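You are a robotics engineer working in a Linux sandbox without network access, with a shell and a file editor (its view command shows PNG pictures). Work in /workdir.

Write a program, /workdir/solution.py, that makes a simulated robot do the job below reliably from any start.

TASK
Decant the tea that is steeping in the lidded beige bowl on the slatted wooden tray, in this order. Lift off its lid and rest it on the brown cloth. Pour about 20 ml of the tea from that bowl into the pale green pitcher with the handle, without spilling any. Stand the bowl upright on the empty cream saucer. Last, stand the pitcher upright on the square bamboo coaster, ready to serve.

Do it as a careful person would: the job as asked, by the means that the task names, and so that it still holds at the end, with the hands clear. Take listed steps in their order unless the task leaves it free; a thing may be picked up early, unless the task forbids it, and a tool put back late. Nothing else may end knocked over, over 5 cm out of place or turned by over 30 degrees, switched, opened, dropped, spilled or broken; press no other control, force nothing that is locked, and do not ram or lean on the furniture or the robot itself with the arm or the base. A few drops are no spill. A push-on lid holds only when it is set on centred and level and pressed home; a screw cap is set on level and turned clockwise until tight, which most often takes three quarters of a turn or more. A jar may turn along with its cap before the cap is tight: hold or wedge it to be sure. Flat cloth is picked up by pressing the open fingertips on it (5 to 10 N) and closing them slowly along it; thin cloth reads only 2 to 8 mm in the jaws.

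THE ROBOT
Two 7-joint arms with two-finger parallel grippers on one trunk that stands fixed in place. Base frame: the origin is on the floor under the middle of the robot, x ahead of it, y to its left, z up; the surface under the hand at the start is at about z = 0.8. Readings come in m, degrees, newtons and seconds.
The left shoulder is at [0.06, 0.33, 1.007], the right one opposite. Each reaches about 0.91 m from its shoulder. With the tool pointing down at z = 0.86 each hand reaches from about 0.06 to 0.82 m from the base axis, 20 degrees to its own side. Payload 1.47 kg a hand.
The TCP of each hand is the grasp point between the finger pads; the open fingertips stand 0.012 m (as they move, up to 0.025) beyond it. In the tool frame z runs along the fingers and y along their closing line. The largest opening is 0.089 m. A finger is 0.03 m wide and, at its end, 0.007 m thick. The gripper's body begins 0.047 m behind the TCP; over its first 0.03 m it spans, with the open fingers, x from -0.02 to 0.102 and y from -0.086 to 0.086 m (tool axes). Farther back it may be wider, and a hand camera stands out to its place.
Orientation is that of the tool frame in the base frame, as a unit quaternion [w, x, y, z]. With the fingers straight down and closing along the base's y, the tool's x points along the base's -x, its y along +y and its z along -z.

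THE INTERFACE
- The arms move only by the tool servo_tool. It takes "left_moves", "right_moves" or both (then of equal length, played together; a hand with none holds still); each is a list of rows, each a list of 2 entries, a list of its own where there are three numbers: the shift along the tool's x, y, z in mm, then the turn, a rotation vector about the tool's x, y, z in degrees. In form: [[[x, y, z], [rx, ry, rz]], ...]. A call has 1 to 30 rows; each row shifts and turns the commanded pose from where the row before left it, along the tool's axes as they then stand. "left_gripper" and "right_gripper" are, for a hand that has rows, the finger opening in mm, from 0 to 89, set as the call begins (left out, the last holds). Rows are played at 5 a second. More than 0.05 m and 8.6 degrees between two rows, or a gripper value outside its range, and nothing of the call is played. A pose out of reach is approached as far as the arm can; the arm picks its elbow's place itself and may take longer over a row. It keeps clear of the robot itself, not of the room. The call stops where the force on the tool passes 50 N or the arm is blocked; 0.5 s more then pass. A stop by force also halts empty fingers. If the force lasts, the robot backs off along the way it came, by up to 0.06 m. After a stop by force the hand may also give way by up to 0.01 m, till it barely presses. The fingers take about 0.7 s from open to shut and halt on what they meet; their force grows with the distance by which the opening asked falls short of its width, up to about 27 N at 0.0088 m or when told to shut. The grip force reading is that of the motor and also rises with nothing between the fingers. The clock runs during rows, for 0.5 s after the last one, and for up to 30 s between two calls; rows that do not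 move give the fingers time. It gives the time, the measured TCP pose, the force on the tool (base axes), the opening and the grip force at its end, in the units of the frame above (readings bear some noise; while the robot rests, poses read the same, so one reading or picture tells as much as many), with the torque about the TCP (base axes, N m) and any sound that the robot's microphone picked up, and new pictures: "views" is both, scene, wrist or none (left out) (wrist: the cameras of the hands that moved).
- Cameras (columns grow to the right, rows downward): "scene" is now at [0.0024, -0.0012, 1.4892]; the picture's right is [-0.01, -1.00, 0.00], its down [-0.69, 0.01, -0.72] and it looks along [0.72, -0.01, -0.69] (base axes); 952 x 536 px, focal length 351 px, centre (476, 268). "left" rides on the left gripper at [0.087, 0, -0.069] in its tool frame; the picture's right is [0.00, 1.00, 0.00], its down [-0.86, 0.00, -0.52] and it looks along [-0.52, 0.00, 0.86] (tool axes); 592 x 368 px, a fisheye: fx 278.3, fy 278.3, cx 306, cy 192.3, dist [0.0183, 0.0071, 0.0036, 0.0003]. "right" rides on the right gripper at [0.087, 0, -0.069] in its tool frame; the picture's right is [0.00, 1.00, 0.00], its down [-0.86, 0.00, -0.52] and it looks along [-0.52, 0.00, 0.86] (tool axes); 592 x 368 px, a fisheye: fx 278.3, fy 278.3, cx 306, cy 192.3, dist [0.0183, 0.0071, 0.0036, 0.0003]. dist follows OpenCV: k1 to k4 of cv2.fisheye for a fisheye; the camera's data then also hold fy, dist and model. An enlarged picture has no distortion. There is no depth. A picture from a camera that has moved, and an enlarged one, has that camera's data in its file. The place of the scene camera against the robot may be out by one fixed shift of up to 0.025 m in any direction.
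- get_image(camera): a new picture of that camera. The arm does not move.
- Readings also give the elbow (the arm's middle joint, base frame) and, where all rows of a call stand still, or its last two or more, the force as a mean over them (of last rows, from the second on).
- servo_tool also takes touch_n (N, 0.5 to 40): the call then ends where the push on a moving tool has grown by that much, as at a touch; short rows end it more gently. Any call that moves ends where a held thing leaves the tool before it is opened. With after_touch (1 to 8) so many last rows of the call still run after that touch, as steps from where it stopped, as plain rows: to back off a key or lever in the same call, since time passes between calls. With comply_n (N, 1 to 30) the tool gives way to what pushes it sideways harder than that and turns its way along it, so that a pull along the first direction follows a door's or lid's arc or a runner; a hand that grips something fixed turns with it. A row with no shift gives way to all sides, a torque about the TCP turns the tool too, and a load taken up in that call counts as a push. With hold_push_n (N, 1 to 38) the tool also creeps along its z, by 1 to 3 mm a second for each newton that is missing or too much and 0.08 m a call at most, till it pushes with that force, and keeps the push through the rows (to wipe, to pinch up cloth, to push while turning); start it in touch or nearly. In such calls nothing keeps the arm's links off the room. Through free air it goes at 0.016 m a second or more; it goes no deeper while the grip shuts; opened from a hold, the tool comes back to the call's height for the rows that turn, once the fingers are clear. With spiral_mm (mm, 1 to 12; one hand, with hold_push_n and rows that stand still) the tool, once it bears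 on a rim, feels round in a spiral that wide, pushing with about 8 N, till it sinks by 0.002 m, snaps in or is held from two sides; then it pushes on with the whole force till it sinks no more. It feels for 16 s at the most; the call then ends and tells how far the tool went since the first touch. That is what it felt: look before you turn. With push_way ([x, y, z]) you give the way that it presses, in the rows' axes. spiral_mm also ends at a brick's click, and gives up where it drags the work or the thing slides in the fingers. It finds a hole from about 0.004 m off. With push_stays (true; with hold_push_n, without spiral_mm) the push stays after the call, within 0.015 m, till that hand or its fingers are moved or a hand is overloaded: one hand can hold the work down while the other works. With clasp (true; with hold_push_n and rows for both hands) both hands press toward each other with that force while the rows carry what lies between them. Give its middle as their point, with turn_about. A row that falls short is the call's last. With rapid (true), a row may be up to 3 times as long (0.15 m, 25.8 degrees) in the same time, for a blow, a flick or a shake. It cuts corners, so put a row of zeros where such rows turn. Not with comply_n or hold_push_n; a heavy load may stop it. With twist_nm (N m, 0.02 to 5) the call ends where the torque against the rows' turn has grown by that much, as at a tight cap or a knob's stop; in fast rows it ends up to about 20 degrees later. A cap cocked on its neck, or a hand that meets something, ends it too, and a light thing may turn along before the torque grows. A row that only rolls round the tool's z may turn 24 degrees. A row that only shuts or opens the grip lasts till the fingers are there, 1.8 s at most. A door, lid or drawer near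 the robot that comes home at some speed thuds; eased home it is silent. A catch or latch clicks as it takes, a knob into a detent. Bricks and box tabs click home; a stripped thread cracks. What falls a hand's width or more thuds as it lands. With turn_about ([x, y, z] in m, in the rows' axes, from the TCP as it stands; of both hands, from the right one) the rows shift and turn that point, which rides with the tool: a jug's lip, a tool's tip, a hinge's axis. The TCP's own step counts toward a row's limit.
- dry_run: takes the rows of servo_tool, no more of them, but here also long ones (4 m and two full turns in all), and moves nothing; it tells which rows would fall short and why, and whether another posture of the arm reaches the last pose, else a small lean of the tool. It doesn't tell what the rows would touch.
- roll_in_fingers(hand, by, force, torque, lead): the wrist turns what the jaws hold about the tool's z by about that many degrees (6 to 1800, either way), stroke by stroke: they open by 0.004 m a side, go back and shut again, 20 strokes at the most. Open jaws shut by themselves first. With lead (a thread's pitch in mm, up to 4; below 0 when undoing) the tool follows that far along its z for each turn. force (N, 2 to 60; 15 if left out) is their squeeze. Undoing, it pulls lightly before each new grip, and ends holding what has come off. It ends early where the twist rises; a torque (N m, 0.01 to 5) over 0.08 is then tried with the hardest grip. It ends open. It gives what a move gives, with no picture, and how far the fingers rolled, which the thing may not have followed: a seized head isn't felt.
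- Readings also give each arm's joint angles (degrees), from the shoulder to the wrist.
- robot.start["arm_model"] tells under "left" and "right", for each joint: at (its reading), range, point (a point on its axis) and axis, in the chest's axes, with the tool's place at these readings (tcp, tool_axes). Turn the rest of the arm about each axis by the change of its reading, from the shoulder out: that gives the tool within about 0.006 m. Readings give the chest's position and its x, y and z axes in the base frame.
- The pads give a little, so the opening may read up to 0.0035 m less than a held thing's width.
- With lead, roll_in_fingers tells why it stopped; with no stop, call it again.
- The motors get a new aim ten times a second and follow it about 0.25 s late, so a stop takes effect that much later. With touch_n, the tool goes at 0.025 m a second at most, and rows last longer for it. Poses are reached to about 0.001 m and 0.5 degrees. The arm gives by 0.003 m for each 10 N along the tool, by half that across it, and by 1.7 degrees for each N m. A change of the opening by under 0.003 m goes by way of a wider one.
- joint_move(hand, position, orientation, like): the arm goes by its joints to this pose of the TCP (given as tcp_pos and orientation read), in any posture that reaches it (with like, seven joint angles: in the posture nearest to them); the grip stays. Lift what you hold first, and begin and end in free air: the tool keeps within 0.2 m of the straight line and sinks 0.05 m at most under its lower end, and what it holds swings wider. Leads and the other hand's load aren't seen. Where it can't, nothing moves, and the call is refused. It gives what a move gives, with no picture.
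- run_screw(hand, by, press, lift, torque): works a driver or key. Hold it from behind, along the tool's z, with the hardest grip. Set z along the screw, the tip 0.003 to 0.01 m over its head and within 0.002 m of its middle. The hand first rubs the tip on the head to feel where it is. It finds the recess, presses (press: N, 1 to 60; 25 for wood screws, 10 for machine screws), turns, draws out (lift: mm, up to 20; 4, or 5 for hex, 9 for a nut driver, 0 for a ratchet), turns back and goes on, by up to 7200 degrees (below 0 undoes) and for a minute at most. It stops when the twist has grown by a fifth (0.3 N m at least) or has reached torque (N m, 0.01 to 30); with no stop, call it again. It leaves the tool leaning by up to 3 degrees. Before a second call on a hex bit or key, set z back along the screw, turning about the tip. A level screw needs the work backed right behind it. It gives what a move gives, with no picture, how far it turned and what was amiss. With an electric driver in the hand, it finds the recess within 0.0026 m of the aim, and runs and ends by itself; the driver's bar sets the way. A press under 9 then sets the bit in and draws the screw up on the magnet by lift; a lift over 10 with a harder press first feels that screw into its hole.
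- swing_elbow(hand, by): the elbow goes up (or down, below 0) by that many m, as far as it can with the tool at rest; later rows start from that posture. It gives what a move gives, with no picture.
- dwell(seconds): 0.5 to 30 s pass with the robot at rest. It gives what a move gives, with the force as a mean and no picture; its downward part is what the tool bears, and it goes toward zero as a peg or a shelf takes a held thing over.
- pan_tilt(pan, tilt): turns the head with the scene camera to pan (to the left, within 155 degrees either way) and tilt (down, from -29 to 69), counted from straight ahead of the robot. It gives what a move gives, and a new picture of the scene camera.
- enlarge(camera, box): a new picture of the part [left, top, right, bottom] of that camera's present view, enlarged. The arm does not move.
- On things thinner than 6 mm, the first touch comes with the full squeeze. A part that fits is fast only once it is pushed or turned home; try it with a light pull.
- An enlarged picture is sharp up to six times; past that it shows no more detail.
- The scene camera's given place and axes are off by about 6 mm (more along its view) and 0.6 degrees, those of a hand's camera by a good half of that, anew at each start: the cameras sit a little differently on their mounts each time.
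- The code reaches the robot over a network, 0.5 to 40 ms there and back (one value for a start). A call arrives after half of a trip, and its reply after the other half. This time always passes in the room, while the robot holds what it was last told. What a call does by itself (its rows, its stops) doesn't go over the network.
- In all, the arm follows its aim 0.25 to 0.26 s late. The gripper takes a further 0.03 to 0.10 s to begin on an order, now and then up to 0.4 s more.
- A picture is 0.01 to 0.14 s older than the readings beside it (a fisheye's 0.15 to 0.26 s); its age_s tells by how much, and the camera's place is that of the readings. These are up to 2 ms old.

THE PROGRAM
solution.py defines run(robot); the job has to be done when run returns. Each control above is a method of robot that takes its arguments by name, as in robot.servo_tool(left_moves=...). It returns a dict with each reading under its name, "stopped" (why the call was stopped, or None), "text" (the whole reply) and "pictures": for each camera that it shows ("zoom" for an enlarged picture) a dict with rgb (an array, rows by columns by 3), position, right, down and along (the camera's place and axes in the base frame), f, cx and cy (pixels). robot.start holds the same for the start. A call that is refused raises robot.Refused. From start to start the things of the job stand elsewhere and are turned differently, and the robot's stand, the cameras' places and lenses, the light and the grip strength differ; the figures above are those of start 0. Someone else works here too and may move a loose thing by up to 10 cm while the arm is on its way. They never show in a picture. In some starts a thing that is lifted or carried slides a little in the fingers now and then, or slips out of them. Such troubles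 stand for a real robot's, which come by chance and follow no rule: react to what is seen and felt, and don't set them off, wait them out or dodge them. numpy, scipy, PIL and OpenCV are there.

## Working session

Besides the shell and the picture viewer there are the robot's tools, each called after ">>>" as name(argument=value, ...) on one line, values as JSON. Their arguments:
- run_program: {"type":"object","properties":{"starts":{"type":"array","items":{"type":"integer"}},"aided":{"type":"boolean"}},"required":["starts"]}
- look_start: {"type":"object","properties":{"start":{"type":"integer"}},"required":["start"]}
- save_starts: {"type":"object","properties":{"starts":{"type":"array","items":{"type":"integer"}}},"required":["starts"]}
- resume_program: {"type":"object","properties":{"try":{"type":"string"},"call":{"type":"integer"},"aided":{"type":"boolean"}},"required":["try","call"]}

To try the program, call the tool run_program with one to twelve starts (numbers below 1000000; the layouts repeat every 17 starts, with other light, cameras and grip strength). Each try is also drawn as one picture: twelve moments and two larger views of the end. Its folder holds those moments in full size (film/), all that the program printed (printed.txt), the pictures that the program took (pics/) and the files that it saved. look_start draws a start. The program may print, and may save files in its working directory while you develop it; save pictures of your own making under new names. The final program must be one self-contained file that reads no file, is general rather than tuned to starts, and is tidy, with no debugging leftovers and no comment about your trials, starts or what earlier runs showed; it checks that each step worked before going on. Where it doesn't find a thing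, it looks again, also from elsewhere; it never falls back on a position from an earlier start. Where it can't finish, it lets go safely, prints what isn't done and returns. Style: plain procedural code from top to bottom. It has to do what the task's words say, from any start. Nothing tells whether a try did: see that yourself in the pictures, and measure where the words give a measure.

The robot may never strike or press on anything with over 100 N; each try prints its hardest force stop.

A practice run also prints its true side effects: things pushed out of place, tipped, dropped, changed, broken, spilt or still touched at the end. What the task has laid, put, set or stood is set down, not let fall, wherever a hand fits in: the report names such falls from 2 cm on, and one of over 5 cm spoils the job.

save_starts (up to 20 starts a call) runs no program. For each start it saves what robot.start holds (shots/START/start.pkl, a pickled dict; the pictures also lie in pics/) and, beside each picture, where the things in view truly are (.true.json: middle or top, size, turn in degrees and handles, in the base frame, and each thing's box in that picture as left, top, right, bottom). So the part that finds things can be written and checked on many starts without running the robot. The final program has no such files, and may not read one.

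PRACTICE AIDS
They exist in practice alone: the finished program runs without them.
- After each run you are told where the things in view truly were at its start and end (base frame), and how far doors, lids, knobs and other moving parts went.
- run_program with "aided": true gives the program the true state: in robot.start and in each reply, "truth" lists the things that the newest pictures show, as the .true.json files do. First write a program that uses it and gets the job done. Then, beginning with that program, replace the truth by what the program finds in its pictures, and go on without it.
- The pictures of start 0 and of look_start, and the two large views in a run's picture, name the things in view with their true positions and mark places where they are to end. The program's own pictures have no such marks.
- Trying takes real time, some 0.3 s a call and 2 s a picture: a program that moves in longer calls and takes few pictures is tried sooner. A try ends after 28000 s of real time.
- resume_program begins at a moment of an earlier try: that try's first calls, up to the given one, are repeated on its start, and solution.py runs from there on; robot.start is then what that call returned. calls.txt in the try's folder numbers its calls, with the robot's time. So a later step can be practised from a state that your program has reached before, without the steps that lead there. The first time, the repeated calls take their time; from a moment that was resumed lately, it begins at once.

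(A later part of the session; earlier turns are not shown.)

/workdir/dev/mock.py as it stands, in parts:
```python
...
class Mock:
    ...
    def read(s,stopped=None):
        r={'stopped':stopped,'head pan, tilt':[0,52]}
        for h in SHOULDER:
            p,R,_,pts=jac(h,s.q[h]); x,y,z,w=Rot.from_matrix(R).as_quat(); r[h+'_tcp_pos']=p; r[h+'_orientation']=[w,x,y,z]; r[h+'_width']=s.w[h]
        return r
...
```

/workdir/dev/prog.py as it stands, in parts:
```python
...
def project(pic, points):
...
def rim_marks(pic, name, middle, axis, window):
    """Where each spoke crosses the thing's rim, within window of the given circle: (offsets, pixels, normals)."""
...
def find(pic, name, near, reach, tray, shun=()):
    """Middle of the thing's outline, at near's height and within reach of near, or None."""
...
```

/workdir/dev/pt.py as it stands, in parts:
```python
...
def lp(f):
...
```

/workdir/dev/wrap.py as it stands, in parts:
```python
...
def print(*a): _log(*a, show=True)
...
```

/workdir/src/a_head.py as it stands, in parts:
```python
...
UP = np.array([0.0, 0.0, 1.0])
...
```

```bash
cd /workdir && cat runs/021_start46/log.txt | cut -c1-220 | sed -n 1,400p | tail -120
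```

```text
113.7      held bowl [8.0, 0.0, 12.0] 4 -40.0
113.7      held bowl [8.0, 0.0, 12.0] 4 -40.0
113.7    picture 23 pour_tea/measure_tea/measure_tea/picture right
113.7    follow True [-19.8, -8.0, 22.8] tilt 4.3 side 0.6 err [-8.0, -1.9, -1.8]
113.7    tea 15.25
113.7 Poured 20 ml.
113.7 ===== stand_bowl
119.5 stand_bowl r [687.9, -345.1, 961.8] [-11.0, 29.0, -12.0, 101.0, 85.0, 76.0, -127.0] [-0.3, 0.2, -2.5] 0.0667 28.0  
119.5      held bowl [15.0, 0.0, 12.0] 4 -97.0
119.5 SLID bowl [8.0, 0.0, 12.0] [15.0, 0.0, 12.0] 4
121.8 stand_bowl/sight r [692.2, -331.1, 967.8] [3.0, 23.0, -17.0, 96.0, 56.0, 60.0, -102.0] [-0.4, 0.6, -0.6] 0.0667 26.9  
121.8      held bowl [15.0, 0.0, 13.0] 33 -94.0
121.8      held bowl [15.0, 0.0, 13.0] 33 -94.0
121.8    picture 24 stand_bowl/sight/picture right
121.8    follow True [-13.3, -8.1, 22.5] tilt 33.2 side 1.7 err [-6.0, 4.1, -2.5]
121.8    find saucer [762.7, -207.5, 863.0] score 1.00 err [6.7, -4.5]
124.9 stand_bowl r [759.8, -226.9, 955.3] [-3.0, 37.0, -5.0, 91.0, 94.0, 64.0, -127.0] [-0.6, -0.8, -0.5] 0.0667 27.3  
124.9      held bowl [15.0, 0.0, 13.0] 1 -97.0
127.2 stand_bowl/set_down r [759.2, -227.6, 898.6] [-4.0, 42.0, -4.0, 91.0, 97.0, 64.0, -133.0] [-0.2, -0.2, -1.4] 0.0667 27.2  
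127.2      held bowl [15.0, 0.0, 12.0] 1 -97.0
127.2      held bowl [15.0, 0.0, 12.0] 1 -97.0
127.2    picture 25 stand_bowl/set_down/picture right
127.2    follow True [-13.3, -8.1, 22.4] tilt 0.3 side 1.7 err [-5.3, 5.8, -2.3]
129.1 stand_bowl/set_down r [761.1, -225.9, 890.4] [-4.0, 43.0, -4.0, 90.0, 97.0, 64.0, -133.0] [0.0, 0.2, -1.4] 0.0667 28.2  
129.1      held bowl [15.0, 0.0, 13.0] 1 -97.0
131.1 stand_bowl/set_down r [761.3, -226.2, 885.8] [-4.0, 44.0, -4.0, 90.0, 97.0, 64.0, -133.0] [0.0, -0.5, -0.7] 0.0667 27.3  stopped in row 7 (right hand): the force on the tool changed by as much as was asked; the com
131.1      held bowl [15.0, 0.0, 13.0] 1 -97.0
132.2 stand_bowl/set_down/set_fingers r [761.2, -225.7, 887.2] [-4.0, 44.0, -4.0, 90.0, 97.0, 64.0, -134.0] [0.0, 0.1, 0.5] 0.0748 16.1  
132.2      now at bowl [0.77, -0.212, 0.885] 8
133.3 stand_bowl/set_down/set_fingers r [761.0, -225.9, 888.0] [-4.0, 44.0, -4.0, 90.0, 97.0, 64.0, -133.0] [0.1, 0.8, -0.5] 0.0748 6.2  
134.9 stand_bowl/set_down/set_fingers r [761.3, -226.0, 889.6] [-4.0, 44.0, -4.0, 90.0, 97.0, 64.0, -133.0] [-0.1, 0.9, -0.5] 0.0771 5.0  
136.0 stand_bowl/set_down/set_fingers r [761.1, -225.4, 890.5] [-4.0, 43.0, -4.0, 90.0, 97.0, 63.0, -133.0] [-0.5, 0.6, 0.3] 0.0804 2.6  
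137.1 stand_bowl/set_down/draw_back/set_fingers r [761.1, -225.5, 891.6] [-4.0, 43.0, -4.0, 90.0, 97.0, 63.0, -133.0] [0.7, 0.4, 0.7] 0.0856 0.1  
140.1 stand_bowl/set_down/draw_back/shift r [726.6, -284.2, 909.9] [-9.0, 37.0, -6.0, 98.0, 93.0, 69.0, -134.0] [-0.6, 0.1, -1.0] 0.086 1.7  
140.1 MOVED bowl [0.767, -0.213, 0.882] [0.733, -0.27, 0.896] 16
141.8 stand_bowl/sight r [730.1, -263.9, 928.8] [-5.0, 34.0, -6.0, 97.0, 89.0, 65.0, -127.0] [0.1, -0.2, -1.0] 0.086 0.7  
141.8 MOVED bowl [0.733, -0.27, 0.896] [0.736, -0.25, 0.914] 21
141.8    picture 26 stand_bowl/sight/picture right
141.8    find bowl [742.0, -225.4, 909.5] score 0.89 err [6.0, 24.6]
143.8 stand_bowl/sight r [709.2, -281.9, 929.7] [-7.0, 31.0, -7.0, 101.0, 88.0, 67.0, -128.0] [-0.8, 0.7, -1.0] 0.086 0.7  
143.8 MOVED bowl [0.736, -0.25, 0.914] [0.715, -0.268, 0.915] 21
143.8    picture 27 stand_bowl/sight/picture right
143.8    find bowl [723.4, -247.3, 909.5] score 0.88 err [8.4, 20.7]
145.8 stand_bowl/sight r [691.0, -303.1, 928.3] [-9.0, 29.0, -8.0, 104.0, 87.0, 69.0, -130.0] [0.7, -1.1, -0.5] 0.086 1.1  
145.8 MOVED bowl [0.715, -0.268, 0.915] [0.697, -0.289, 0.913] 21
145.8    picture 28 stand_bowl/sight/picture right
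145.8    find bowl [706.3, -267.5, 909.5] score 0.88 err [9.3, 21.5]
147.9 stand_bowl/sight r [674.1, -323.3, 929.4] [-11.0, 28.0, -9.0, 107.0, 86.0, 71.0, -131.0] [-0.5, 0.3, -0.6] 0.086 0.9  
147.9 MOVED bowl [0.697, -0.289, 0.913] [0.68, -0.309, 0.915] 21
147.9    picture 29 stand_bowl/sight/picture right
147.9    find bowl [684.6, -292.9, 909.5] score 0.87 err [4.6, 16.1]
149.9 stand_bowl/sight r [650.6, -349.3, 928.1] [-13.0, 26.0, -10.0, 110.0, 84.0, 74.0, -133.0] [-0.3, 0.4, -0.9] 0.086 0.7  
149.9 MOVED bowl [0.68, -0.309, 0.915] [0.656, -0.335, 0.913] 21
149.9    picture 30 stand_bowl/sight/picture right
149.9    find bowl [664.5, -315.1, 909.5] score 0.92 err [8.5, 19.9]
151.9 stand_bowl/sight r [632.8, -371.4, 931.2] [-15.0, 24.0, -12.0, 111.0, 82.0, 76.0, -133.0] [-0.2, -0.2, -0.3] 0.086 1.4  
151.9 MOVED bowl [0.656, -0.335, 0.913] [0.638, -0.357, 0.916] 21
151.9    picture 31 stand_bowl/sight/picture right
151.9    find bowl [648.0, -336.9, 909.5] score 0.84 err [10.0, 20.1]
151.9 stand_bowl: can't get a steady view of the bowl
151.9 ===== let_go
153.3 let_go/draw_back/set_fingers r [632.5, -371.0, 932.1] [-15.0, 24.0, -12.0, 112.0, 82.0, 76.0, -133.0] [-0.5, -0.1, -0.1] 0.0889 0.0  
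153.3 MOVED bowl [0.638, -0.357, 0.916] [0.6, -0.405, 0.83] 56
156.3 let_go/draw_back/shift r [599.2, -427.3, 955.9] [-20.0, 22.0, -15.0, 111.0, 76.0, 83.0, -132.0] [-0.1, -0.5, -0.7] 0.0889 0.2  
156.3 MOVED bowl [0.6, -0.405, 0.83] [0.57, -0.378, 0.83] 56
158.2 let_go/park/rise/shift r [599.1, -427.4, 1029.9] [-20.0, 15.0, -16.0, 109.0, 74.0, 85.0, -123.0] [0.2, -0.1, 0.8] 0.0889 0.0  
161.0 let_go/park/travel r [470.4, -379.7, 1219.5] [-9.0, -42.0, -1.0, 131.0, 9.0, 46.0, -13.0] [0.3, -0.1, -0.3] 0.0889 0.1  
161.8 let_go/park/travel l [469.8, 379.5, 1220.1] [-9.0, -42.0, -1.0, 131.0, 9.0, 47.0, -13.0] [-0.5, 0.4, 0.8] 0.0889 0.1  
161.8 ===== stand_bowl
163.1 stand_bowl/lift_bowl/go_over/travel r [608.3, -336.1, 1054.6] [-2.0, -8.0, 1.0, 124.0, 0.0, 32.0, 0.0] [0.8, 0.4, 0.0] 0.0889 0.2  
164.6 stand_bowl/lift_bowl/go_over/sight r [607.5, -337.3, 1054.8] [-2.0, -8.0, 1.0, 124.0, 0.0, 32.0, 0.0] [0.3, -0.5, -0.3] 0.0889 0.1  
164.6    picture 32 stand_bowl/lift_bowl/go_over/sight/picture right
164.6    find bowl None score 0.34 err None
166.2    picture 33 stand_bowl/lift_bowl/go_over/sight/search/picture scene
166.2    find bowl None score 0.53 err None
168.1    picture 34 stand_bowl/lift_bowl/go_over/sight/search/picture scene
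168.1    find bowl None score 0.54 err None
170.4    picture 35 stand_bowl/lift_bowl/go_over/sight/search/picture scene
170.4    find bowl None score 0.53 err None
172.3    picture 36 stand_bowl/lift_bowl/go_over/sight/search/picture scene
172.3    find bowl None score 0.50 err None
172.3 stand_bowl: can't see the bowl
172.3 ===== let_go
174.3 let_go/park/travel r [469.6, -379.8, 1220.8] [-9.0, -42.0, -1.0, 131.0, 9.0, 46.0, -13.0] [-0.1, 0.4, -0.5] 0.0889 0.0  
175.0 let_go/park/travel l [469.8, 379.6, 1220.0] [-9.0, -42.0, -1.0, 131.0, 9.0, 47.0, -13.0] [-0.5, -1.0, -0.6] 0.0889 0.0  
175.0 ===== stand_bowl
177.1 stand_bowl/lift_bowl/go_over/travel r [608.1, -336.3, 1054.8] [-2.0, -8.0, 1.0, 124.0, 0.0, 32.0, 0.0] [0.5, 0.0, -1.1] 0.0889 0.0  
179.4 stand_bowl/lift_bowl/go_over/sight r [607.0, -336.5, 1054.1] [-1.0, -8.0, 1.0, 124.0, 1.0, 32.0, 0.0] [0.4, 0.4, 0.7] 0.0889 0.2  
179.4    picture 37 stand_bowl/lift_bowl/go_over/sight/picture right
179.4    find bowl None score 0.32 err None
180.8    picture 38 stand_bowl/lift_bowl/go_over/sight/search/picture scene
180.8    find bowl None score 0.51 err None
182.7    picture 39 stand_bowl/lift_bowl/go_over/sight/search/picture scene
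182.7    find bowl None score 0.58 err None
184.9    picture 40 stand_bowl/lift_bowl/go_over/sight/search/picture scene
184.9    find bowl None score 0.54 err None
186.8    picture 41 stand_bowl/lift_bowl/go_over/sight/search/picture scene
186.8    find bowl None score 0.53 err None
186.8 stand_bowl: can't see the bowl
186.8 ===== let_go
188.9 let_go/park/travel r [469.6, -380.1, 1219.5] [-9.0, -42.0, -1.0, 131.0, 8.0, 46.0, -13.0] [0.4, 0.8, 0.1] 0.0889 0.0  
189.7 let_go/park/travel l [469.7, 379.4, 1220.1] [-9.0, -42.0, -1.0, 131.0, 9.0, 47.0, -13.0] [-0.5, 0.5, 0.4] 0.0889 0.1  
189.7 ===== stand_bowl
191.2 stand_bowl/lift_bowl/go_over/travel r [608.1, -336.4, 1055.0] [-2.0, -8.0, 1.0, 124.0, 0.0, 32.0, 0.0] [0.8, 0.2, 0.2] 0.0889 0.1  
192.7 stand_bowl/lift_bowl/go_over/sight r [608.0, -336.7, 1055.1] [-2.0, -8.0, 1.0, 124.0, 1.0, 32.0, -1.0] [1.5, -0.5, -0.9] 0.0889 0.0  
192.7    picture 42 stand_bowl/lift_bowl/go_over/sight/picture right
192.7    find bowl None score 0.29 err None
194.1    picture 43 stand_bowl/lift_bowl/go_over/sight/search/picture scene
194.1    find bowl None score 0.52 err None
196.0    picture 44 stand_bowl/lift_bowl/go_over/sight/search/picture scene
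196.0    find bowl None score 0.55 err None
198.2    picture 45 stand_bowl/lift_bowl/go_over/sight/search/picture scene
198.2    find bowl None score 0.51 err None
200.1    picture 46 stand_bowl/lift_bowl/go_over/sight/search/picture scene
200.1    find bowl None score 0.51 err None
200.1 stand_bowl: can't see the bowl
200.1 ===== let_go
202.3 let_go/park/travel r [469.7, -379.9, 1219.6] [-9.0, -42.0, -1.0, 131.0, 9.0, 46.0, -13.0] [0.2, -0.3, 1.0] 0.0889 0.1  
203.0 let_go/park/travel l [469.8, 379.6, 1220.0] [-9.0, -42.0, -1.0, 131.0, 9.0, 47.0, -13.0] [0.6, -0.4, -0.6] 0.0889 0.1  
203.0 Not done: bowl on the saucer, pitcher on the coaster.
```

```bash
cd /workdir && grep -v "held" runs/021_start46/log.txt | cut -c1-200 | sed -n 1,100p
```

```text
0.0 OTHER green leaf [0.681, -0.023, 0.851] [0.711, -0.014, 0.851]
0.0 ===== look_round
3.3 look_round/park/travel l [469.6, 379.7, 1220.2] [-9.0, -42.0, -1.0, 131.0, 9.0, 47.0, -13.0] [0.6, -0.1, -0.3] 0.0889 0.1  
3.3    picture 1 look_round/picture left
6.9 look_round/park/travel r [469.7, -379.5, 1219.8] [-9.0, -42.0, -1.0, 131.0, 8.0, 46.0, -13.0] [0.2, -0.3, 0.1] 0.089 0.1  
6.9    picture 2 look_round/picture right
8.0    picture 3 look_round/search/picture scene
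8.0    find bowl [653.7, -216.0, 905.5] score 1.00 err [-20.3, 11.0]
8.0    find saucer None score 0.31 err None
8.0    find cloth [548.0, 236.0, 804.0] score 0.89 err [-15.0, 4.0]
8.0    find pitcher [296.3, 178.6, 873.0] score 0.72 err [-8.6, 7.5]
8.0    find coaster [424.0, -308.0, 807.0] score 0.88 err [-17.0, 16.0]
13.0    picture 4 look_round/search/picture scene
13.0    find saucer [736.3, -195.3, 863.0] score 0.62 err [-19.7, 7.7]
15.1 look_round/calibrate/calibrate/go_over/travel r [614.7, -223.2, 1050.1] [10.0, -5.0, 1.0, 121.0, 0.0, 32.0, 0.0] [0.2, -0.7, -0.9] 0.089 0.0  
16.6 look_round/calibrate/calibrate/go_over/sight r [614.1, -224.3, 1051.4] [10.0, -5.0, 1.0, 121.0, 1.0, 31.0, -1.0] [-0.5, -0.1, -0.1] 0.089 0.1  
16.6    picture 5 look_round/calibrate/calibrate/go_over/sight/picture right
16.6    find bowl [673.6, -223.9, 905.5] score 0.95 err [-0.4, 3.1]
18.4 look_round/calibrate/calibrate/go_over/sight r [633.3, -230.0, 1051.4] [9.0, -1.0, 0.0, 117.0, 0.0, 32.0, 1.0] [0.7, 0.2, -0.4] 0.089 0.0  
18.4    picture 6 look_round/calibrate/calibrate/go_over/sight/picture right
18.4    find bowl [673.8, -224.1, 905.5] score 0.95 err [-0.2, 2.9]
21.9 look_round/calibrate/calibrate/sight r [630.6, -298.6, 978.5] [-2.0, 12.0, -13.0, 116.0, 76.0, 62.0, -120.0] [0.3, -0.5, 0.4] 0.089 0.0  
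21.9    picture 7 look_round/calibrate/calibrate/sight/picture right
21.9    find bowl [671.8, -225.0, 905.5] score 0.99 err [-2.2, 2.0]
25.3 look_round/calibrate/calibrate/sight r [647.5, -233.6, 1015.7] [17.0, 6.0, -10.0, 110.0, 10.0, 40.0, -18.0] [-0.7, 0.2, -0.8] 0.089 0.1  
25.3    picture 8 look_round/calibrate/calibrate/sight/picture right
25.3    find bowl [673.2, -223.3, 905.5] score 0.96 err [-0.8, 3.7]
28.7 look_round/calibrate/calibrate/sight r [617.2, -195.4, 999.0] [28.0, 2.0, -8.0, 122.0, -58.0, 36.0, 88.0] [-1.0, 0.0, 0.3] 0.089 0.0  
28.7    picture 9 look_round/calibrate/calibrate/sight/picture right
28.7    find bowl [675.9, -224.5, 905.5] score 0.99 err [1.9, 2.5]
28.7    mount [-0.5, -8.8, -0.1] [-4.96, 0.03, 2.17] err [-0.5, 0.0]
28.7 ===== rest_lid
31.7 rest_lid/sight r [673.9, -227.5, 995.9] [9.0, 7.0, 1.0, 122.0, -1.0, 11.0, 1.0] [0.5, -0.5, -0.4] 0.089 0.0  
31.7    picture 10 rest_lid/sight/picture right
31.7    find bowl [674.2, -222.1, 905.5] score 0.93 err [0.2, 4.9]
36.1 rest_lid/take r [673.3, -223.3, 941.2] [8.0, 13.0, 1.0, 124.0, 0.0, 3.0, 0.0] [-0.6, 0.8, 0.1] 0.0417 0.1  
37.6 rest_lid/take/set_fingers r [673.4, -223.8, 941.6] [10.0, 13.0, 0.0, 124.0, -2.0, 3.0, 1.0] [0.4, -1.3, 1.8] 0.021 25.0  
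39.7 rest_lid/shift r [674.0, -223.5, 980.4] [9.0, 9.0, 1.0, 122.0, -1.0, 9.0, 1.0] [-1.2, -0.3, 0.3] 0.0207 24.6  
44.2 rest_lid/sight r [505.2, 157.9, 981.3] [33.0, 16.0, 14.0, 113.0, -14.0, 12.0, 11.0] [-0.3, 0.1, 0.0] 0.0207 24.9  
44.2    picture 11 rest_lid/sight/picture right
44.2    find cloth [567.8, 227.0, 804.0] score 0.94 err [4.8, -5.0]
48.5 rest_lid/set_down r [568.0, 224.4, 871.9] [41.0, 42.0, 7.0, 91.0, -19.0, 8.0, 14.0] [-0.3, 0.4, -0.8] 0.0186 21.4  
51.9 rest_lid/set_down r [569.8, 225.2, 858.3] [41.0, 44.0, 6.0, 91.0, -19.0, 6.0, 15.0] [0.0, 0.6, 1.3] 0.0186 22.5  stopped in row 14 (right hand): the force on the tool changed by as much as was as
53.0 rest_lid/set_down/set_fingers r [569.7, 225.0, 859.1] [41.0, 44.0, 6.0, 91.0, -19.0, 6.0, 15.0] [0.2, 0.5, -0.3] 0.0204 0.1  
53.0      now at lid [0.57, 0.223, 0.816] 0
54.1 rest_lid/set_down/set_fingers r [569.3, 224.1, 860.0] [41.0, 43.0, 6.0, 91.0, -19.0, 6.0, 15.0] [-0.1, 0.7, 0.3] 0.0236 0.2  
55.2 rest_lid/set_down/draw_back/set_fingers r [569.3, 224.2, 861.2] [41.0, 43.0, 6.0, 91.0, -19.0, 7.0, 15.0] [0.4, -0.3, -0.8] 0.0446 0.1  
57.9 rest_lid/set_down/draw_back/shift r [538.1, 191.7, 914.6] [39.0, 30.0, 8.0, 103.0, -18.0, 8.0, 14.0] [-0.1, 1.2, -0.3] 0.0446 0.0  
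59.5 rest_lid/sight r [528.6, 184.8, 935.3] [38.0, 26.0, 10.0, 106.0, -18.0, 8.0, 14.0] [0.9, 0.5, 0.2] 0.0446 0.0  
59.5    picture 12 rest_lid/sight/picture right
59.5    find lid [570.7, 221.7, 806.5] score 0.63 err [0.7, -1.3]
59.5 ===== pour_tea
61.8 pour_tea/lift_bowl/go_over/rise/shift r [528.1, 183.5, 1030.4] [33.0, 19.0, 16.0, 101.0, -12.0, 21.0, 8.0] [0.5, 0.0, -0.2] 0.0446 0.1  
63.7 pour_tea/lift_bowl/go_over/travel r [634.3, -226.8, 1051.1] [9.0, -1.0, 1.0, 117.0, 0.0, 32.0, 0.0] [0.2, 0.5, -0.4] 0.0446 0.0  
66.0 pour_tea/lift_bowl/go_over/sight r [635.5, -232.2, 1050.2] [9.0, -1.0, 1.0, 117.0, 1.0, 32.0, -1.0] [1.3, -0.5, -1.2] 0.0446 0.1  
66.0    picture 13 pour_tea/lift_bowl/go_over/sight/picture right
66.0    find bowl [674.2, -229.4, 905.5] score 0.97 err [0.2, -3.4]
66.0    find cup [640.6, -163.7, 882.0] score 0.74 err None
66.0    find cup None score 0.38 err None
66.0    find saucer [756.5, -214.4, 863.0] score 0.81 err [0.5, -11.4]
70.6 pour_tea/lift_bowl r [637.4, -302.6, 970.5] [-7.0, 18.0, -12.0, 112.0, 78.0, 71.0, -126.0] [0.1, 0.1, -0.3] 0.0446 0.2  
72.6 pour_tea/lift_bowl/sight r [639.0, -302.7, 908.9] [-8.0, 25.0, -10.0, 112.0, 82.0, 70.0, -133.0] [0.2, -0.4, 0.4] 0.0446 0.0  
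72.6    picture 14 pour_tea/lift_bowl/sight/picture right
72.6    find bowl [673.4, -226.5, 905.5] score 0.91 err [-0.6, -0.5]
78.2 pour_tea/lift_bowl/take r [668.6, -236.7, 879.7] [-3.0, 30.0, -6.0, 109.0, 88.0, 63.0, -134.0] [0.3, 0.7, 0.5] 0.0887 0.1  
79.5 pour_tea/lift_bowl/take/set_fingers r [668.8, -236.7, 880.0] [-3.0, 30.0, -6.0, 109.0, 88.0, 64.0, -134.0] [0.3, 0.7, 0.4] 0.0755 11.9  
80.8 pour_tea/lift_bowl/take/set_fingers r [668.7, -236.8, 880.1] [-3.0, 30.0, -6.0, 109.0, 88.0, 64.0, -134.0] [1.2, 1.0, 1.3] 0.0755 26.6  
83.9 pour_tea/lift_bowl/shift r [668.1, -235.6, 966.6] [-2.0, 21.0, -7.0, 109.0, 83.0, 64.0, -124.0] [0.3, -0.4, -0.6] 0.0755 26.7  
83.9    picture 15 pour_tea/lift_bowl/picture right
83.9    follow True [-23.5, -7.2, 25.0] tilt 0.3 side -0.1 err [-6.6, 4.6, -2.1]
88.6 pour_tea r [385.2, 39.6, 970.8] [14.0, 8.0, 10.0, 125.0, 70.0, 74.0, -130.0] [-1.6, -0.5, -0.9] 0.074 27.7  
89.9 pour_tea r [384.8, 39.7, 970.5] [14.0, 8.0, 10.0, 125.0, 70.0, 74.0, -130.0] [0.1, -0.4, -1.7] 0.074 27.5  
89.9    picture 16 pour_tea/measure_tea/measure_tea/picture right
89.9    follow True [-22.3, -8.0, 24.4] tilt 2.5 side 0.4 err [-7.5, -1.5, -1.8]
89.9    tea 34.75
92.5 pour_tea/sight r [386.3, 34.7, 951.5] [19.0, 2.0, 13.0, 125.0, 52.0, 59.0, -114.0] [-0.7, 0.6, -2.6] 0.074 27.9  
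92.5    picture 17 pour_tea/sight/picture right
92.5    follow True [-22.3, -7.8, 24.5] tilt 25.3 side 0.3 err [-6.8, -2.3, -2.4]
92.5    find pitcher [311.2, 175.8, 873.0] score 0.91 err [6.2, 4.8]
94.9 pour_tea/sight r [349.6, 113.8, 928.4] [27.0, 8.0, 20.0, 122.0, 45.0, 46.0, -100.0] [-0.2, -0.5, -1.2] 0.074 26.9  
94.9    picture 18 pour_tea/sight/picture right
94.9    follow True [-22.5, -7.6, 24.5] tilt 32.3 side 0.2 err [-7.0, -2.2, -3.0]
94.9    find pitcher [304.7, 172.5, 873.0] score 0.84 err [-0.3, 1.4]
96.7 pour_tea/sight r [343.9, 110.5, 928.5] [27.0, 7.0, 20.0, 123.0, 46.0, 47.0, -101.0] [0.8, 0.1, -2.2] 0.074 27.1  
96.7    picture 19 pour_tea/sight/picture right
96.7    follow True [-22.3, -7.8, 24.6] tilt 32.1 side 0.2 err [-7.1, -2.6, -2.8]
96.7    find pitcher [304.5, 172.3, 873.0] score 0.86 err [-0.5, 1.2]
100.1 pour_tea/tip_bowl r [343.3, 112.9, 925.6] [31.0, 7.0, 20.0, 120.0, 29.0, 46.0, -86.0] [0.1, -1.1, -1.1] 0.074 27.6  
100.1    picture 20 pour_tea/tip_bowl/picture right
100.1    follow True [-22.3, -8.1, 24.6] tilt 43.5 side 0.5 err [-6.9, -3.1, -2.9]
102.2 pour_tea/tip_bowl r [340.9, 115.5, 927.1] [34.0, 8.0, 19.0, 118.0, 20.0, 48.0, -77.0] [-0.2, 0.0, -0.2] 0.074 27.3  
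102.2    picture 21 pour_tea/tip_bowl/picture right
102.2    follow True [-22.3, -8.2, 25.0] tilt 49.1 side 0.8 err [-6.8, -3.6, -3.5]
106.3 pour_tea/tip_bowl r [341.0, 117.7, 928.0] [35.0, 9.0, 19.0, 116.0, 15.0, 49.0, -72.0] [-0.4, -0.9, -1.0] 0.074 27.4  
106.3    picture 22 pour_tea/tip_bowl/picture right
106.3    follow True [-22.4, -7.9, 25.9] tilt 51.6 side -0.1 err [-6.4, -4.2, -3.7]
109.2 pour_tea/tip_bowl r [344.4, 110.5, 930.3] [27.0, 7.0, 20.0, 122.0, 44.0, 47.0, -99.0] [0.8, 0.1, -1.0] 0.074 27.3  
112.3 pour_tea r [375.9, 44.3, 967.3] [12.0, 8.0, 12.0, 126.0, 71.0, 74.0, -131.0] [0.5, 0.2, -0.9] 0.0716 27.3  
112.3 SLID bowl [5.0, -1.0, 12.0] [8.0, 0.0, 12.0] 4
113.7 pour_tea r [375.8, 44.5, 967.3] [12.0, 8.0, 12.0, 126.0, 71.0, 74.0, -131.0] [0.6, -0.2, -1.6] 0.0716 27.0  
```

```bash
cd /workdir && grep -v "held" runs/021_start52/log.txt | cut -c1-200 | sed -n 1,50p; grep -h mount runs/02[01]*/log.txt
```

```text
0.0 ===== look_round
3.2 look_round/park/travel l [469.6, 379.8, 1219.7] [-9.0, -42.0, -1.0, 131.0, 8.0, 46.0, -13.0] [-0.2, 0.4, -0.8] 0.0889 0.1  
3.2    picture 1 look_round/picture left
6.9 look_round/park/travel r [470.4, -379.0, 1220.3] [-9.0, -42.0, 0.0, 131.0, 9.0, 46.0, -13.0] [-0.3, 0.6, -0.1] 0.0886 0.0  
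6.9    picture 2 look_round/picture right
8.0    picture 3 look_round/search/picture scene
8.0    find bowl [668.4, -164.6, 905.5] score 0.99 err [-5.6, 12.4]
8.0    find saucer [759.9, -142.0, 863.0] score 0.67 err [-8.1, 13.0]
8.0    find cloth [560.0, 288.0, 804.0] score 0.89 err [-3.0, 6.0]
8.0    find pitcher [403.5, 105.3, 873.0] score 0.80 err [0.3, 5.5]
8.0    find coaster [240.0, -208.0, 807.0] score 0.68 err [5.0, 10.0]
13.9 look_round/calibrate/calibrate/go_over/travel r [629.0, -175.6, 1051.4] [15.0, 0.0, 0.0, 116.0, 0.0, 32.0, 0.0] [0.0, -0.5, 0.3] 0.0886 0.1  
16.2 look_round/calibrate/calibrate/go_over/sight r [630.1, -174.7, 1050.5] [15.0, 0.0, 0.0, 116.0, 0.0, 32.0, 0.0] [-0.5, -0.9, -0.3] 0.0886 0.0  
16.2    picture 4 look_round/calibrate/calibrate/go_over/sight/picture right
16.2    find bowl [678.8, -176.7, 905.5] score 0.98 err [4.8, 0.3]
17.9 look_round/calibrate/calibrate/go_over/sight r [639.9, -186.3, 1050.0] [14.0, 1.0, -1.0, 115.0, 0.0, 32.0, 0.0] [-0.4, 0.4, 0.8] 0.0886 0.0  
17.9    picture 5 look_round/calibrate/calibrate/go_over/sight/picture right
17.9    find bowl [678.7, -176.8, 905.5] score 0.95 err [4.7, 0.2]
21.5 look_round/calibrate/calibrate/sight r [641.8, -253.8, 980.2] [-2.0, 14.0, -7.0, 113.0, 75.0, 61.0, -118.0] [0.3, 0.0, 1.0] 0.0886 0.1  
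21.5    picture 6 look_round/calibrate/calibrate/sight/picture right
21.5    find bowl [678.2, -173.0, 905.5] score 1.00 err [4.2, 4.0]
24.9 look_round/calibrate/calibrate/sight r [654.6, -183.4, 1015.2] [21.0, 9.0, -9.0, 107.0, 10.0, 40.0, -18.0] [-0.7, 0.7, -0.5] 0.0886 0.0  
24.9    picture 7 look_round/calibrate/calibrate/sight/picture right
24.9    find bowl [675.3, -174.7, 905.5] score 0.98 err [1.3, 2.3]
28.4 look_round/calibrate/calibrate/sight r [616.0, -151.6, 998.2] [38.0, 4.0, -13.0, 120.0, -58.0, 36.0, 88.0] [0.0, 0.3, -0.6] 0.0886 0.0  
28.4    picture 8 look_round/calibrate/calibrate/sight/picture right
28.4    find bowl [677.9, -180.9, 905.5] score 0.98 err [3.9, -3.9]
28.4 look_round: the views of the bowl disagree
28.4 ===== let_go
30.0 let_go/draw_back/set_fingers r [616.1, -151.8, 999.4] [37.0, 4.0, -13.0, 120.0, -58.0, 36.0, 88.0] [0.5, 0.3, 0.0] 0.0886 0.0  
32.9 let_go/draw_back/shift r [569.8, -134.5, 1049.5] [40.0, -5.0, -9.0, 122.0, -53.0, 45.0, 85.0] [0.2, 0.6, 0.4] 0.0886 0.1  
35.5 let_go/park/travel r [469.8, -379.9, 1220.1] [-9.0, -42.0, -1.0, 131.0, 9.0, 46.0, -13.0] [0.3, 0.7, 0.4] 0.0886 0.0  
36.2 let_go/park/travel l [470.2, 379.3, 1220.2] [-9.0, -42.0, -1.0, 131.0, 8.0, 47.0, -13.0] [-0.2, -0.3, -0.5] 0.0889 0.1  
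36.2 ===== look_round
36.9 look_round/park/travel l [470.2, 379.3, 1220.1] [-9.0, -42.0, -1.0, 131.0, 8.0, 47.0, -13.0] [0.4, -0.3, -0.2] 0.0889 0.1  
36.9    picture 9 look_round/picture left
37.7 look_round/park/travel r [470.0, -379.9, 1219.9] [-9.0, -42.0, -1.0, 131.0, 9.0, 46.0, -13.0] [-0.3, 0.1, 0.3] 0.0886 0.0  
37.7    picture 10 look_round/picture right
37.7    picture 11 look_round/search/picture scene
37.7    find bowl [668.3, -164.5, 905.5] score 0.99 err [-5.7, 12.5]
37.7    find saucer [759.9, -142.2, 863.0] score 0.67 err [-8.1, 12.8]
37.7    find cloth [560.0, 288.0, 804.0] score 0.89 err [-3.0, 6.0]
37.7    find pitcher [403.4, 105.2, 873.0] score 0.80 err [0.2, 5.5]
37.7    find coaster [240.0, -208.0, 807.0] score 0.68 err [5.0, 10.0]
42.6 look_round/calibrate/calibrate/go_over/travel r [629.8, -174.8, 1050.9] [14.0, 0.0, 2.0, 116.0, 0.0, 32.0, 0.0] [-0.7, -0.5, 0.4] 0.0886 0.0  
44.1 look_round/calibrate/calibrate/go_over/sight r [629.4, -174.9, 1050.7] [14.0, 0.0, 2.0, 116.0, 0.0, 32.0, 0.0] [0.5, 0.1, 0.3] 0.0886 0.0  
44.1    picture 12 look_round/calibrate/calibrate/go_over/sight/picture right
44.1    find bowl [678.8, -177.0, 905.5] score 0.99 err [4.8, 0.0]
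45.9 look_round/calibrate/calibrate/go_over/sight r [640.3, -187.2, 1051.0] [13.0, 2.0, 1.0, 114.0, 0.0, 32.0, 0.0] [-0.1, 0.1, 0.1] 0.0886 0.1  
45.9    picture 13 look_round/calibrate/calibrate/go_over/sight/picture right
27.0    mount [-2.2, -3.3, -1.4] [-0.19, -0.29, -1.12] err [0.0, 0.8]
26.8    mount [2.3, -0.8, -0.8] [-0.15, 0.12, -0.27] err [0.3, 0.2]
25.5    mount [-1.2, 1.2, 4.6] [0.09, 0.32, -1.18] err [-0.2, 0.7]
24.0    mount [-2.3, -1.1, 5.6] [-0.93, 0.18, -0.06] err [-0.4, 0.0]
26.5    mount [2.1, -3.0, 0.9] [0.12, 0.29, -1.36] err [0.1, 0.5]
23.4    mount [1.7, -1.6, -1.8] [0.05, 0.24, -1.03] err [0.4, -0.9]
26.3    mount [-1.4, 0.2, 1.0] [0.01, -0.23, -1.09] err [0.5, -0.9]
23.7    mount [0.9, -2.5, 0.7] [0.27, 0.24, -1.27] err [-0.2, 0.5]
27.9    mount [-2.9, -1.0, 0.3] [-0.26, 0.14, -0.97] err [0.3, -0.7]
24.8    mount [-4.0, 0.0, 1.5] [1.45, 0.13, -2.03] err [0.1, 0.1]
28.7    mount [-0.5, -8.8, -0.1] [-4.96, 0.03, 2.17] err [-0.5, 0.0]
28.4    mount [-1.2, 0.7, -1.0] [-0.19, 0.25, -0.44] err [-0.2, 0.3]
48.8    mount [4.2, 1.4, -2.7] [0.06, -0.45, 0.17] err [-0.1, -1.3]
26.3    mount [-2.7, -1.3, 5.6] [-0.19, -0.44, -0.78] err [-0.8, -0.2]
26.8    mount [1.8, -4.9, 6.1] [0.27, -0.6, -0.52] err [0.3, 0.5]
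27.5    mount [-2.6, -0.7, 4.2] [0.05, -0.47, -0.51] err [-0.2, 0.0]
26.3    mount [-0.7, -1.8, 0.0] [0.13, -0.1, -0.89] err [0.1, 0.4]
28.4    mount [-3.6, -3.8, 1.9] [-0.23, 0.3, -0.42] err [-0.3, 0.5]
```

```bash
cd /workdir && cat > dev/t13.py <<'E'
exec(open('/workdir/dev/pt.py').read())
import re
ims=[]
for run,ns in (('021_start46',(7,8,9)),('021_start52',(6,7,8))):
    for n in ns:
        pic,z=lp(glob.glob('/workdir/runs/%s/%02d_*.pkl'%(run,n))[0])
        p=find(pic,'bowl',z['job']['place']['bowl'],0.13,z['job']['tray'])
        off,px,nr=rim_marks(pic,'bowl',p,UP,0.002)
        c=project(pic,p); S=3
        x0,y0=int(c[0])-90,int(c[1])-80
        im=cv2.resize(z['rgb'][y0:y0+160,x0:x0+180,::-1],None,fx=S,fy=S,interpolation=cv2.INTER_CUBIC).copy()
        for q in px: cv2.circle(im,tuple(np.round((q-[x0,y0]+.5)*S-.5).astype(int)),1,(0,0,255),-1)
        for q in project(pic,p+off): cv2.circle(im,tuple(np.round((q-[x0,y0]+.5)*S-.5).astype(int)),1,(255,0,0),-1)
        ims.append(im)
        print(run,n,p*1000,z['truth']['gaiwan bowl'],z['truth']['gaiwan lid'], z.get('age_s'))
cv2.imwrite('/workdir/dev/m.png',np.vstack([np.hstack(ims[:3]),np.hstack(ims[3:])]))
E
python3 dev/t13.py
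```

```text
021_start46 7 [ 671.8 -225.   905.5] {'name': 'gaiwan bowl', 'centre': [0.674, -0.227, 0.878], 'size': [0.092, 0.092, 0.057], 'yaw': -90.0, 'tilt': 0, 'foot_top_z': [0.85, 0.906]} {'name': 'gaiwan lid', 'centre': [0.674, -0.227, 0.909], 'size': [0.074, 0.074, 0.023], 'yaw': -90.0, 'tilt': 0, 'foot_top_z': [0.898, 0.921], 'handles': [[0.674, -0.227, 0.917]]} 0.183
021_start46 8 [ 673.2 -223.3  905.5] {'name': 'gaiwan bowl', 'centre': [0.674, -0.227, 0.878], 'size': [0.092, 0.092, 0.057], 'yaw': -90.0, 'tilt': 0, 'foot_top_z': [0.85, 0.906]} {'name': 'gaiwan lid', 'centre': [0.674, -0.227, 0.909], 'size': [0.074, 0.074, 0.023], 'yaw': -90.0, 'tilt': 0, 'foot_top_z': [0.898, 0.921], 'handles': [[0.674, -0.227, 0.917]]} 0.204
021_start46 9 [ 675.9 -224.5  905.5] {'name': 'gaiwan bowl', 'centre': [0.674, -0.227, 0.878], 'size': [0.092, 0.092, 0.057], 'yaw': -90.0, 'tilt': 0, 'foot_top_z': [0.85, 0.906]} {'name': 'gaiwan lid', 'centre': [0.674, -0.227, 0.909], 'size': [0.074, 0.074, 0.023], 'yaw': -90.0, 'tilt': 0, 'foot_top_z': [0.898, 0.921], 'handles': [[0.674, -0.227, 0.917]]} 0.192
021_start52 6 [ 678.2 -173.   905.5] {'name': 'gaiwan bowl', 'centre': [0.674, -0.177, 0.878], 'size': [0.092, 0.092, 0.057], 'yaw': -90.0, 'tilt': 0, 'foot_top_z': [0.85, 0.906]} {'name': 'gaiwan lid', 'centre': [0.674, -0.177, 0.909], 'size': [0.074, 0.074, 0.023], 'yaw': -90.0, 'tilt': 0, 'foot_top_z': [0.898, 0.921], 'handles': [[0.674, -0.177, 0.917]]} 0.206
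021_start52 7 [ 675.3 -174.7  905.5] {'name': 'gaiwan bowl', 'centre': [0.674, -0.177, 0.878], 'size': [0.092, 0.092, 0.057], 'yaw': -90.0, 'tilt': 0, 'foot_top_z': [0.85, 0.906]} {'name': 'gaiwan lid', 'centre': [0.674, -0.177, 0.909], 'size': [0.074, 0.074, 0.023], 'yaw': -90.0, 'tilt': 0, 'foot_top_z': [0.898, 0.921], 'handles': [[0.674, -0.177, 0.917]]} 0.195
021_start52 8 [ 677.9 -180.9  905.5] {'name': 'gaiwan bowl', 'centre': [0.674, -0.177, 0.878], 'size': [0.092, 0.092, 0.057], 'yaw': -90.0, 'tilt': 0, 'foot_top_z': [0.85, 0.906]} {'name': 'gaiwan lid', 'centre': [0.674, -0.177, 0.909], 'size': [0.074, 0.074, 0.023], 'yaw': -90.0, 'tilt': 0, 'foot_top_z': [0.898, 0.921], 'handles': [[0.674, -0.177, 0.917]]} 0.188
```

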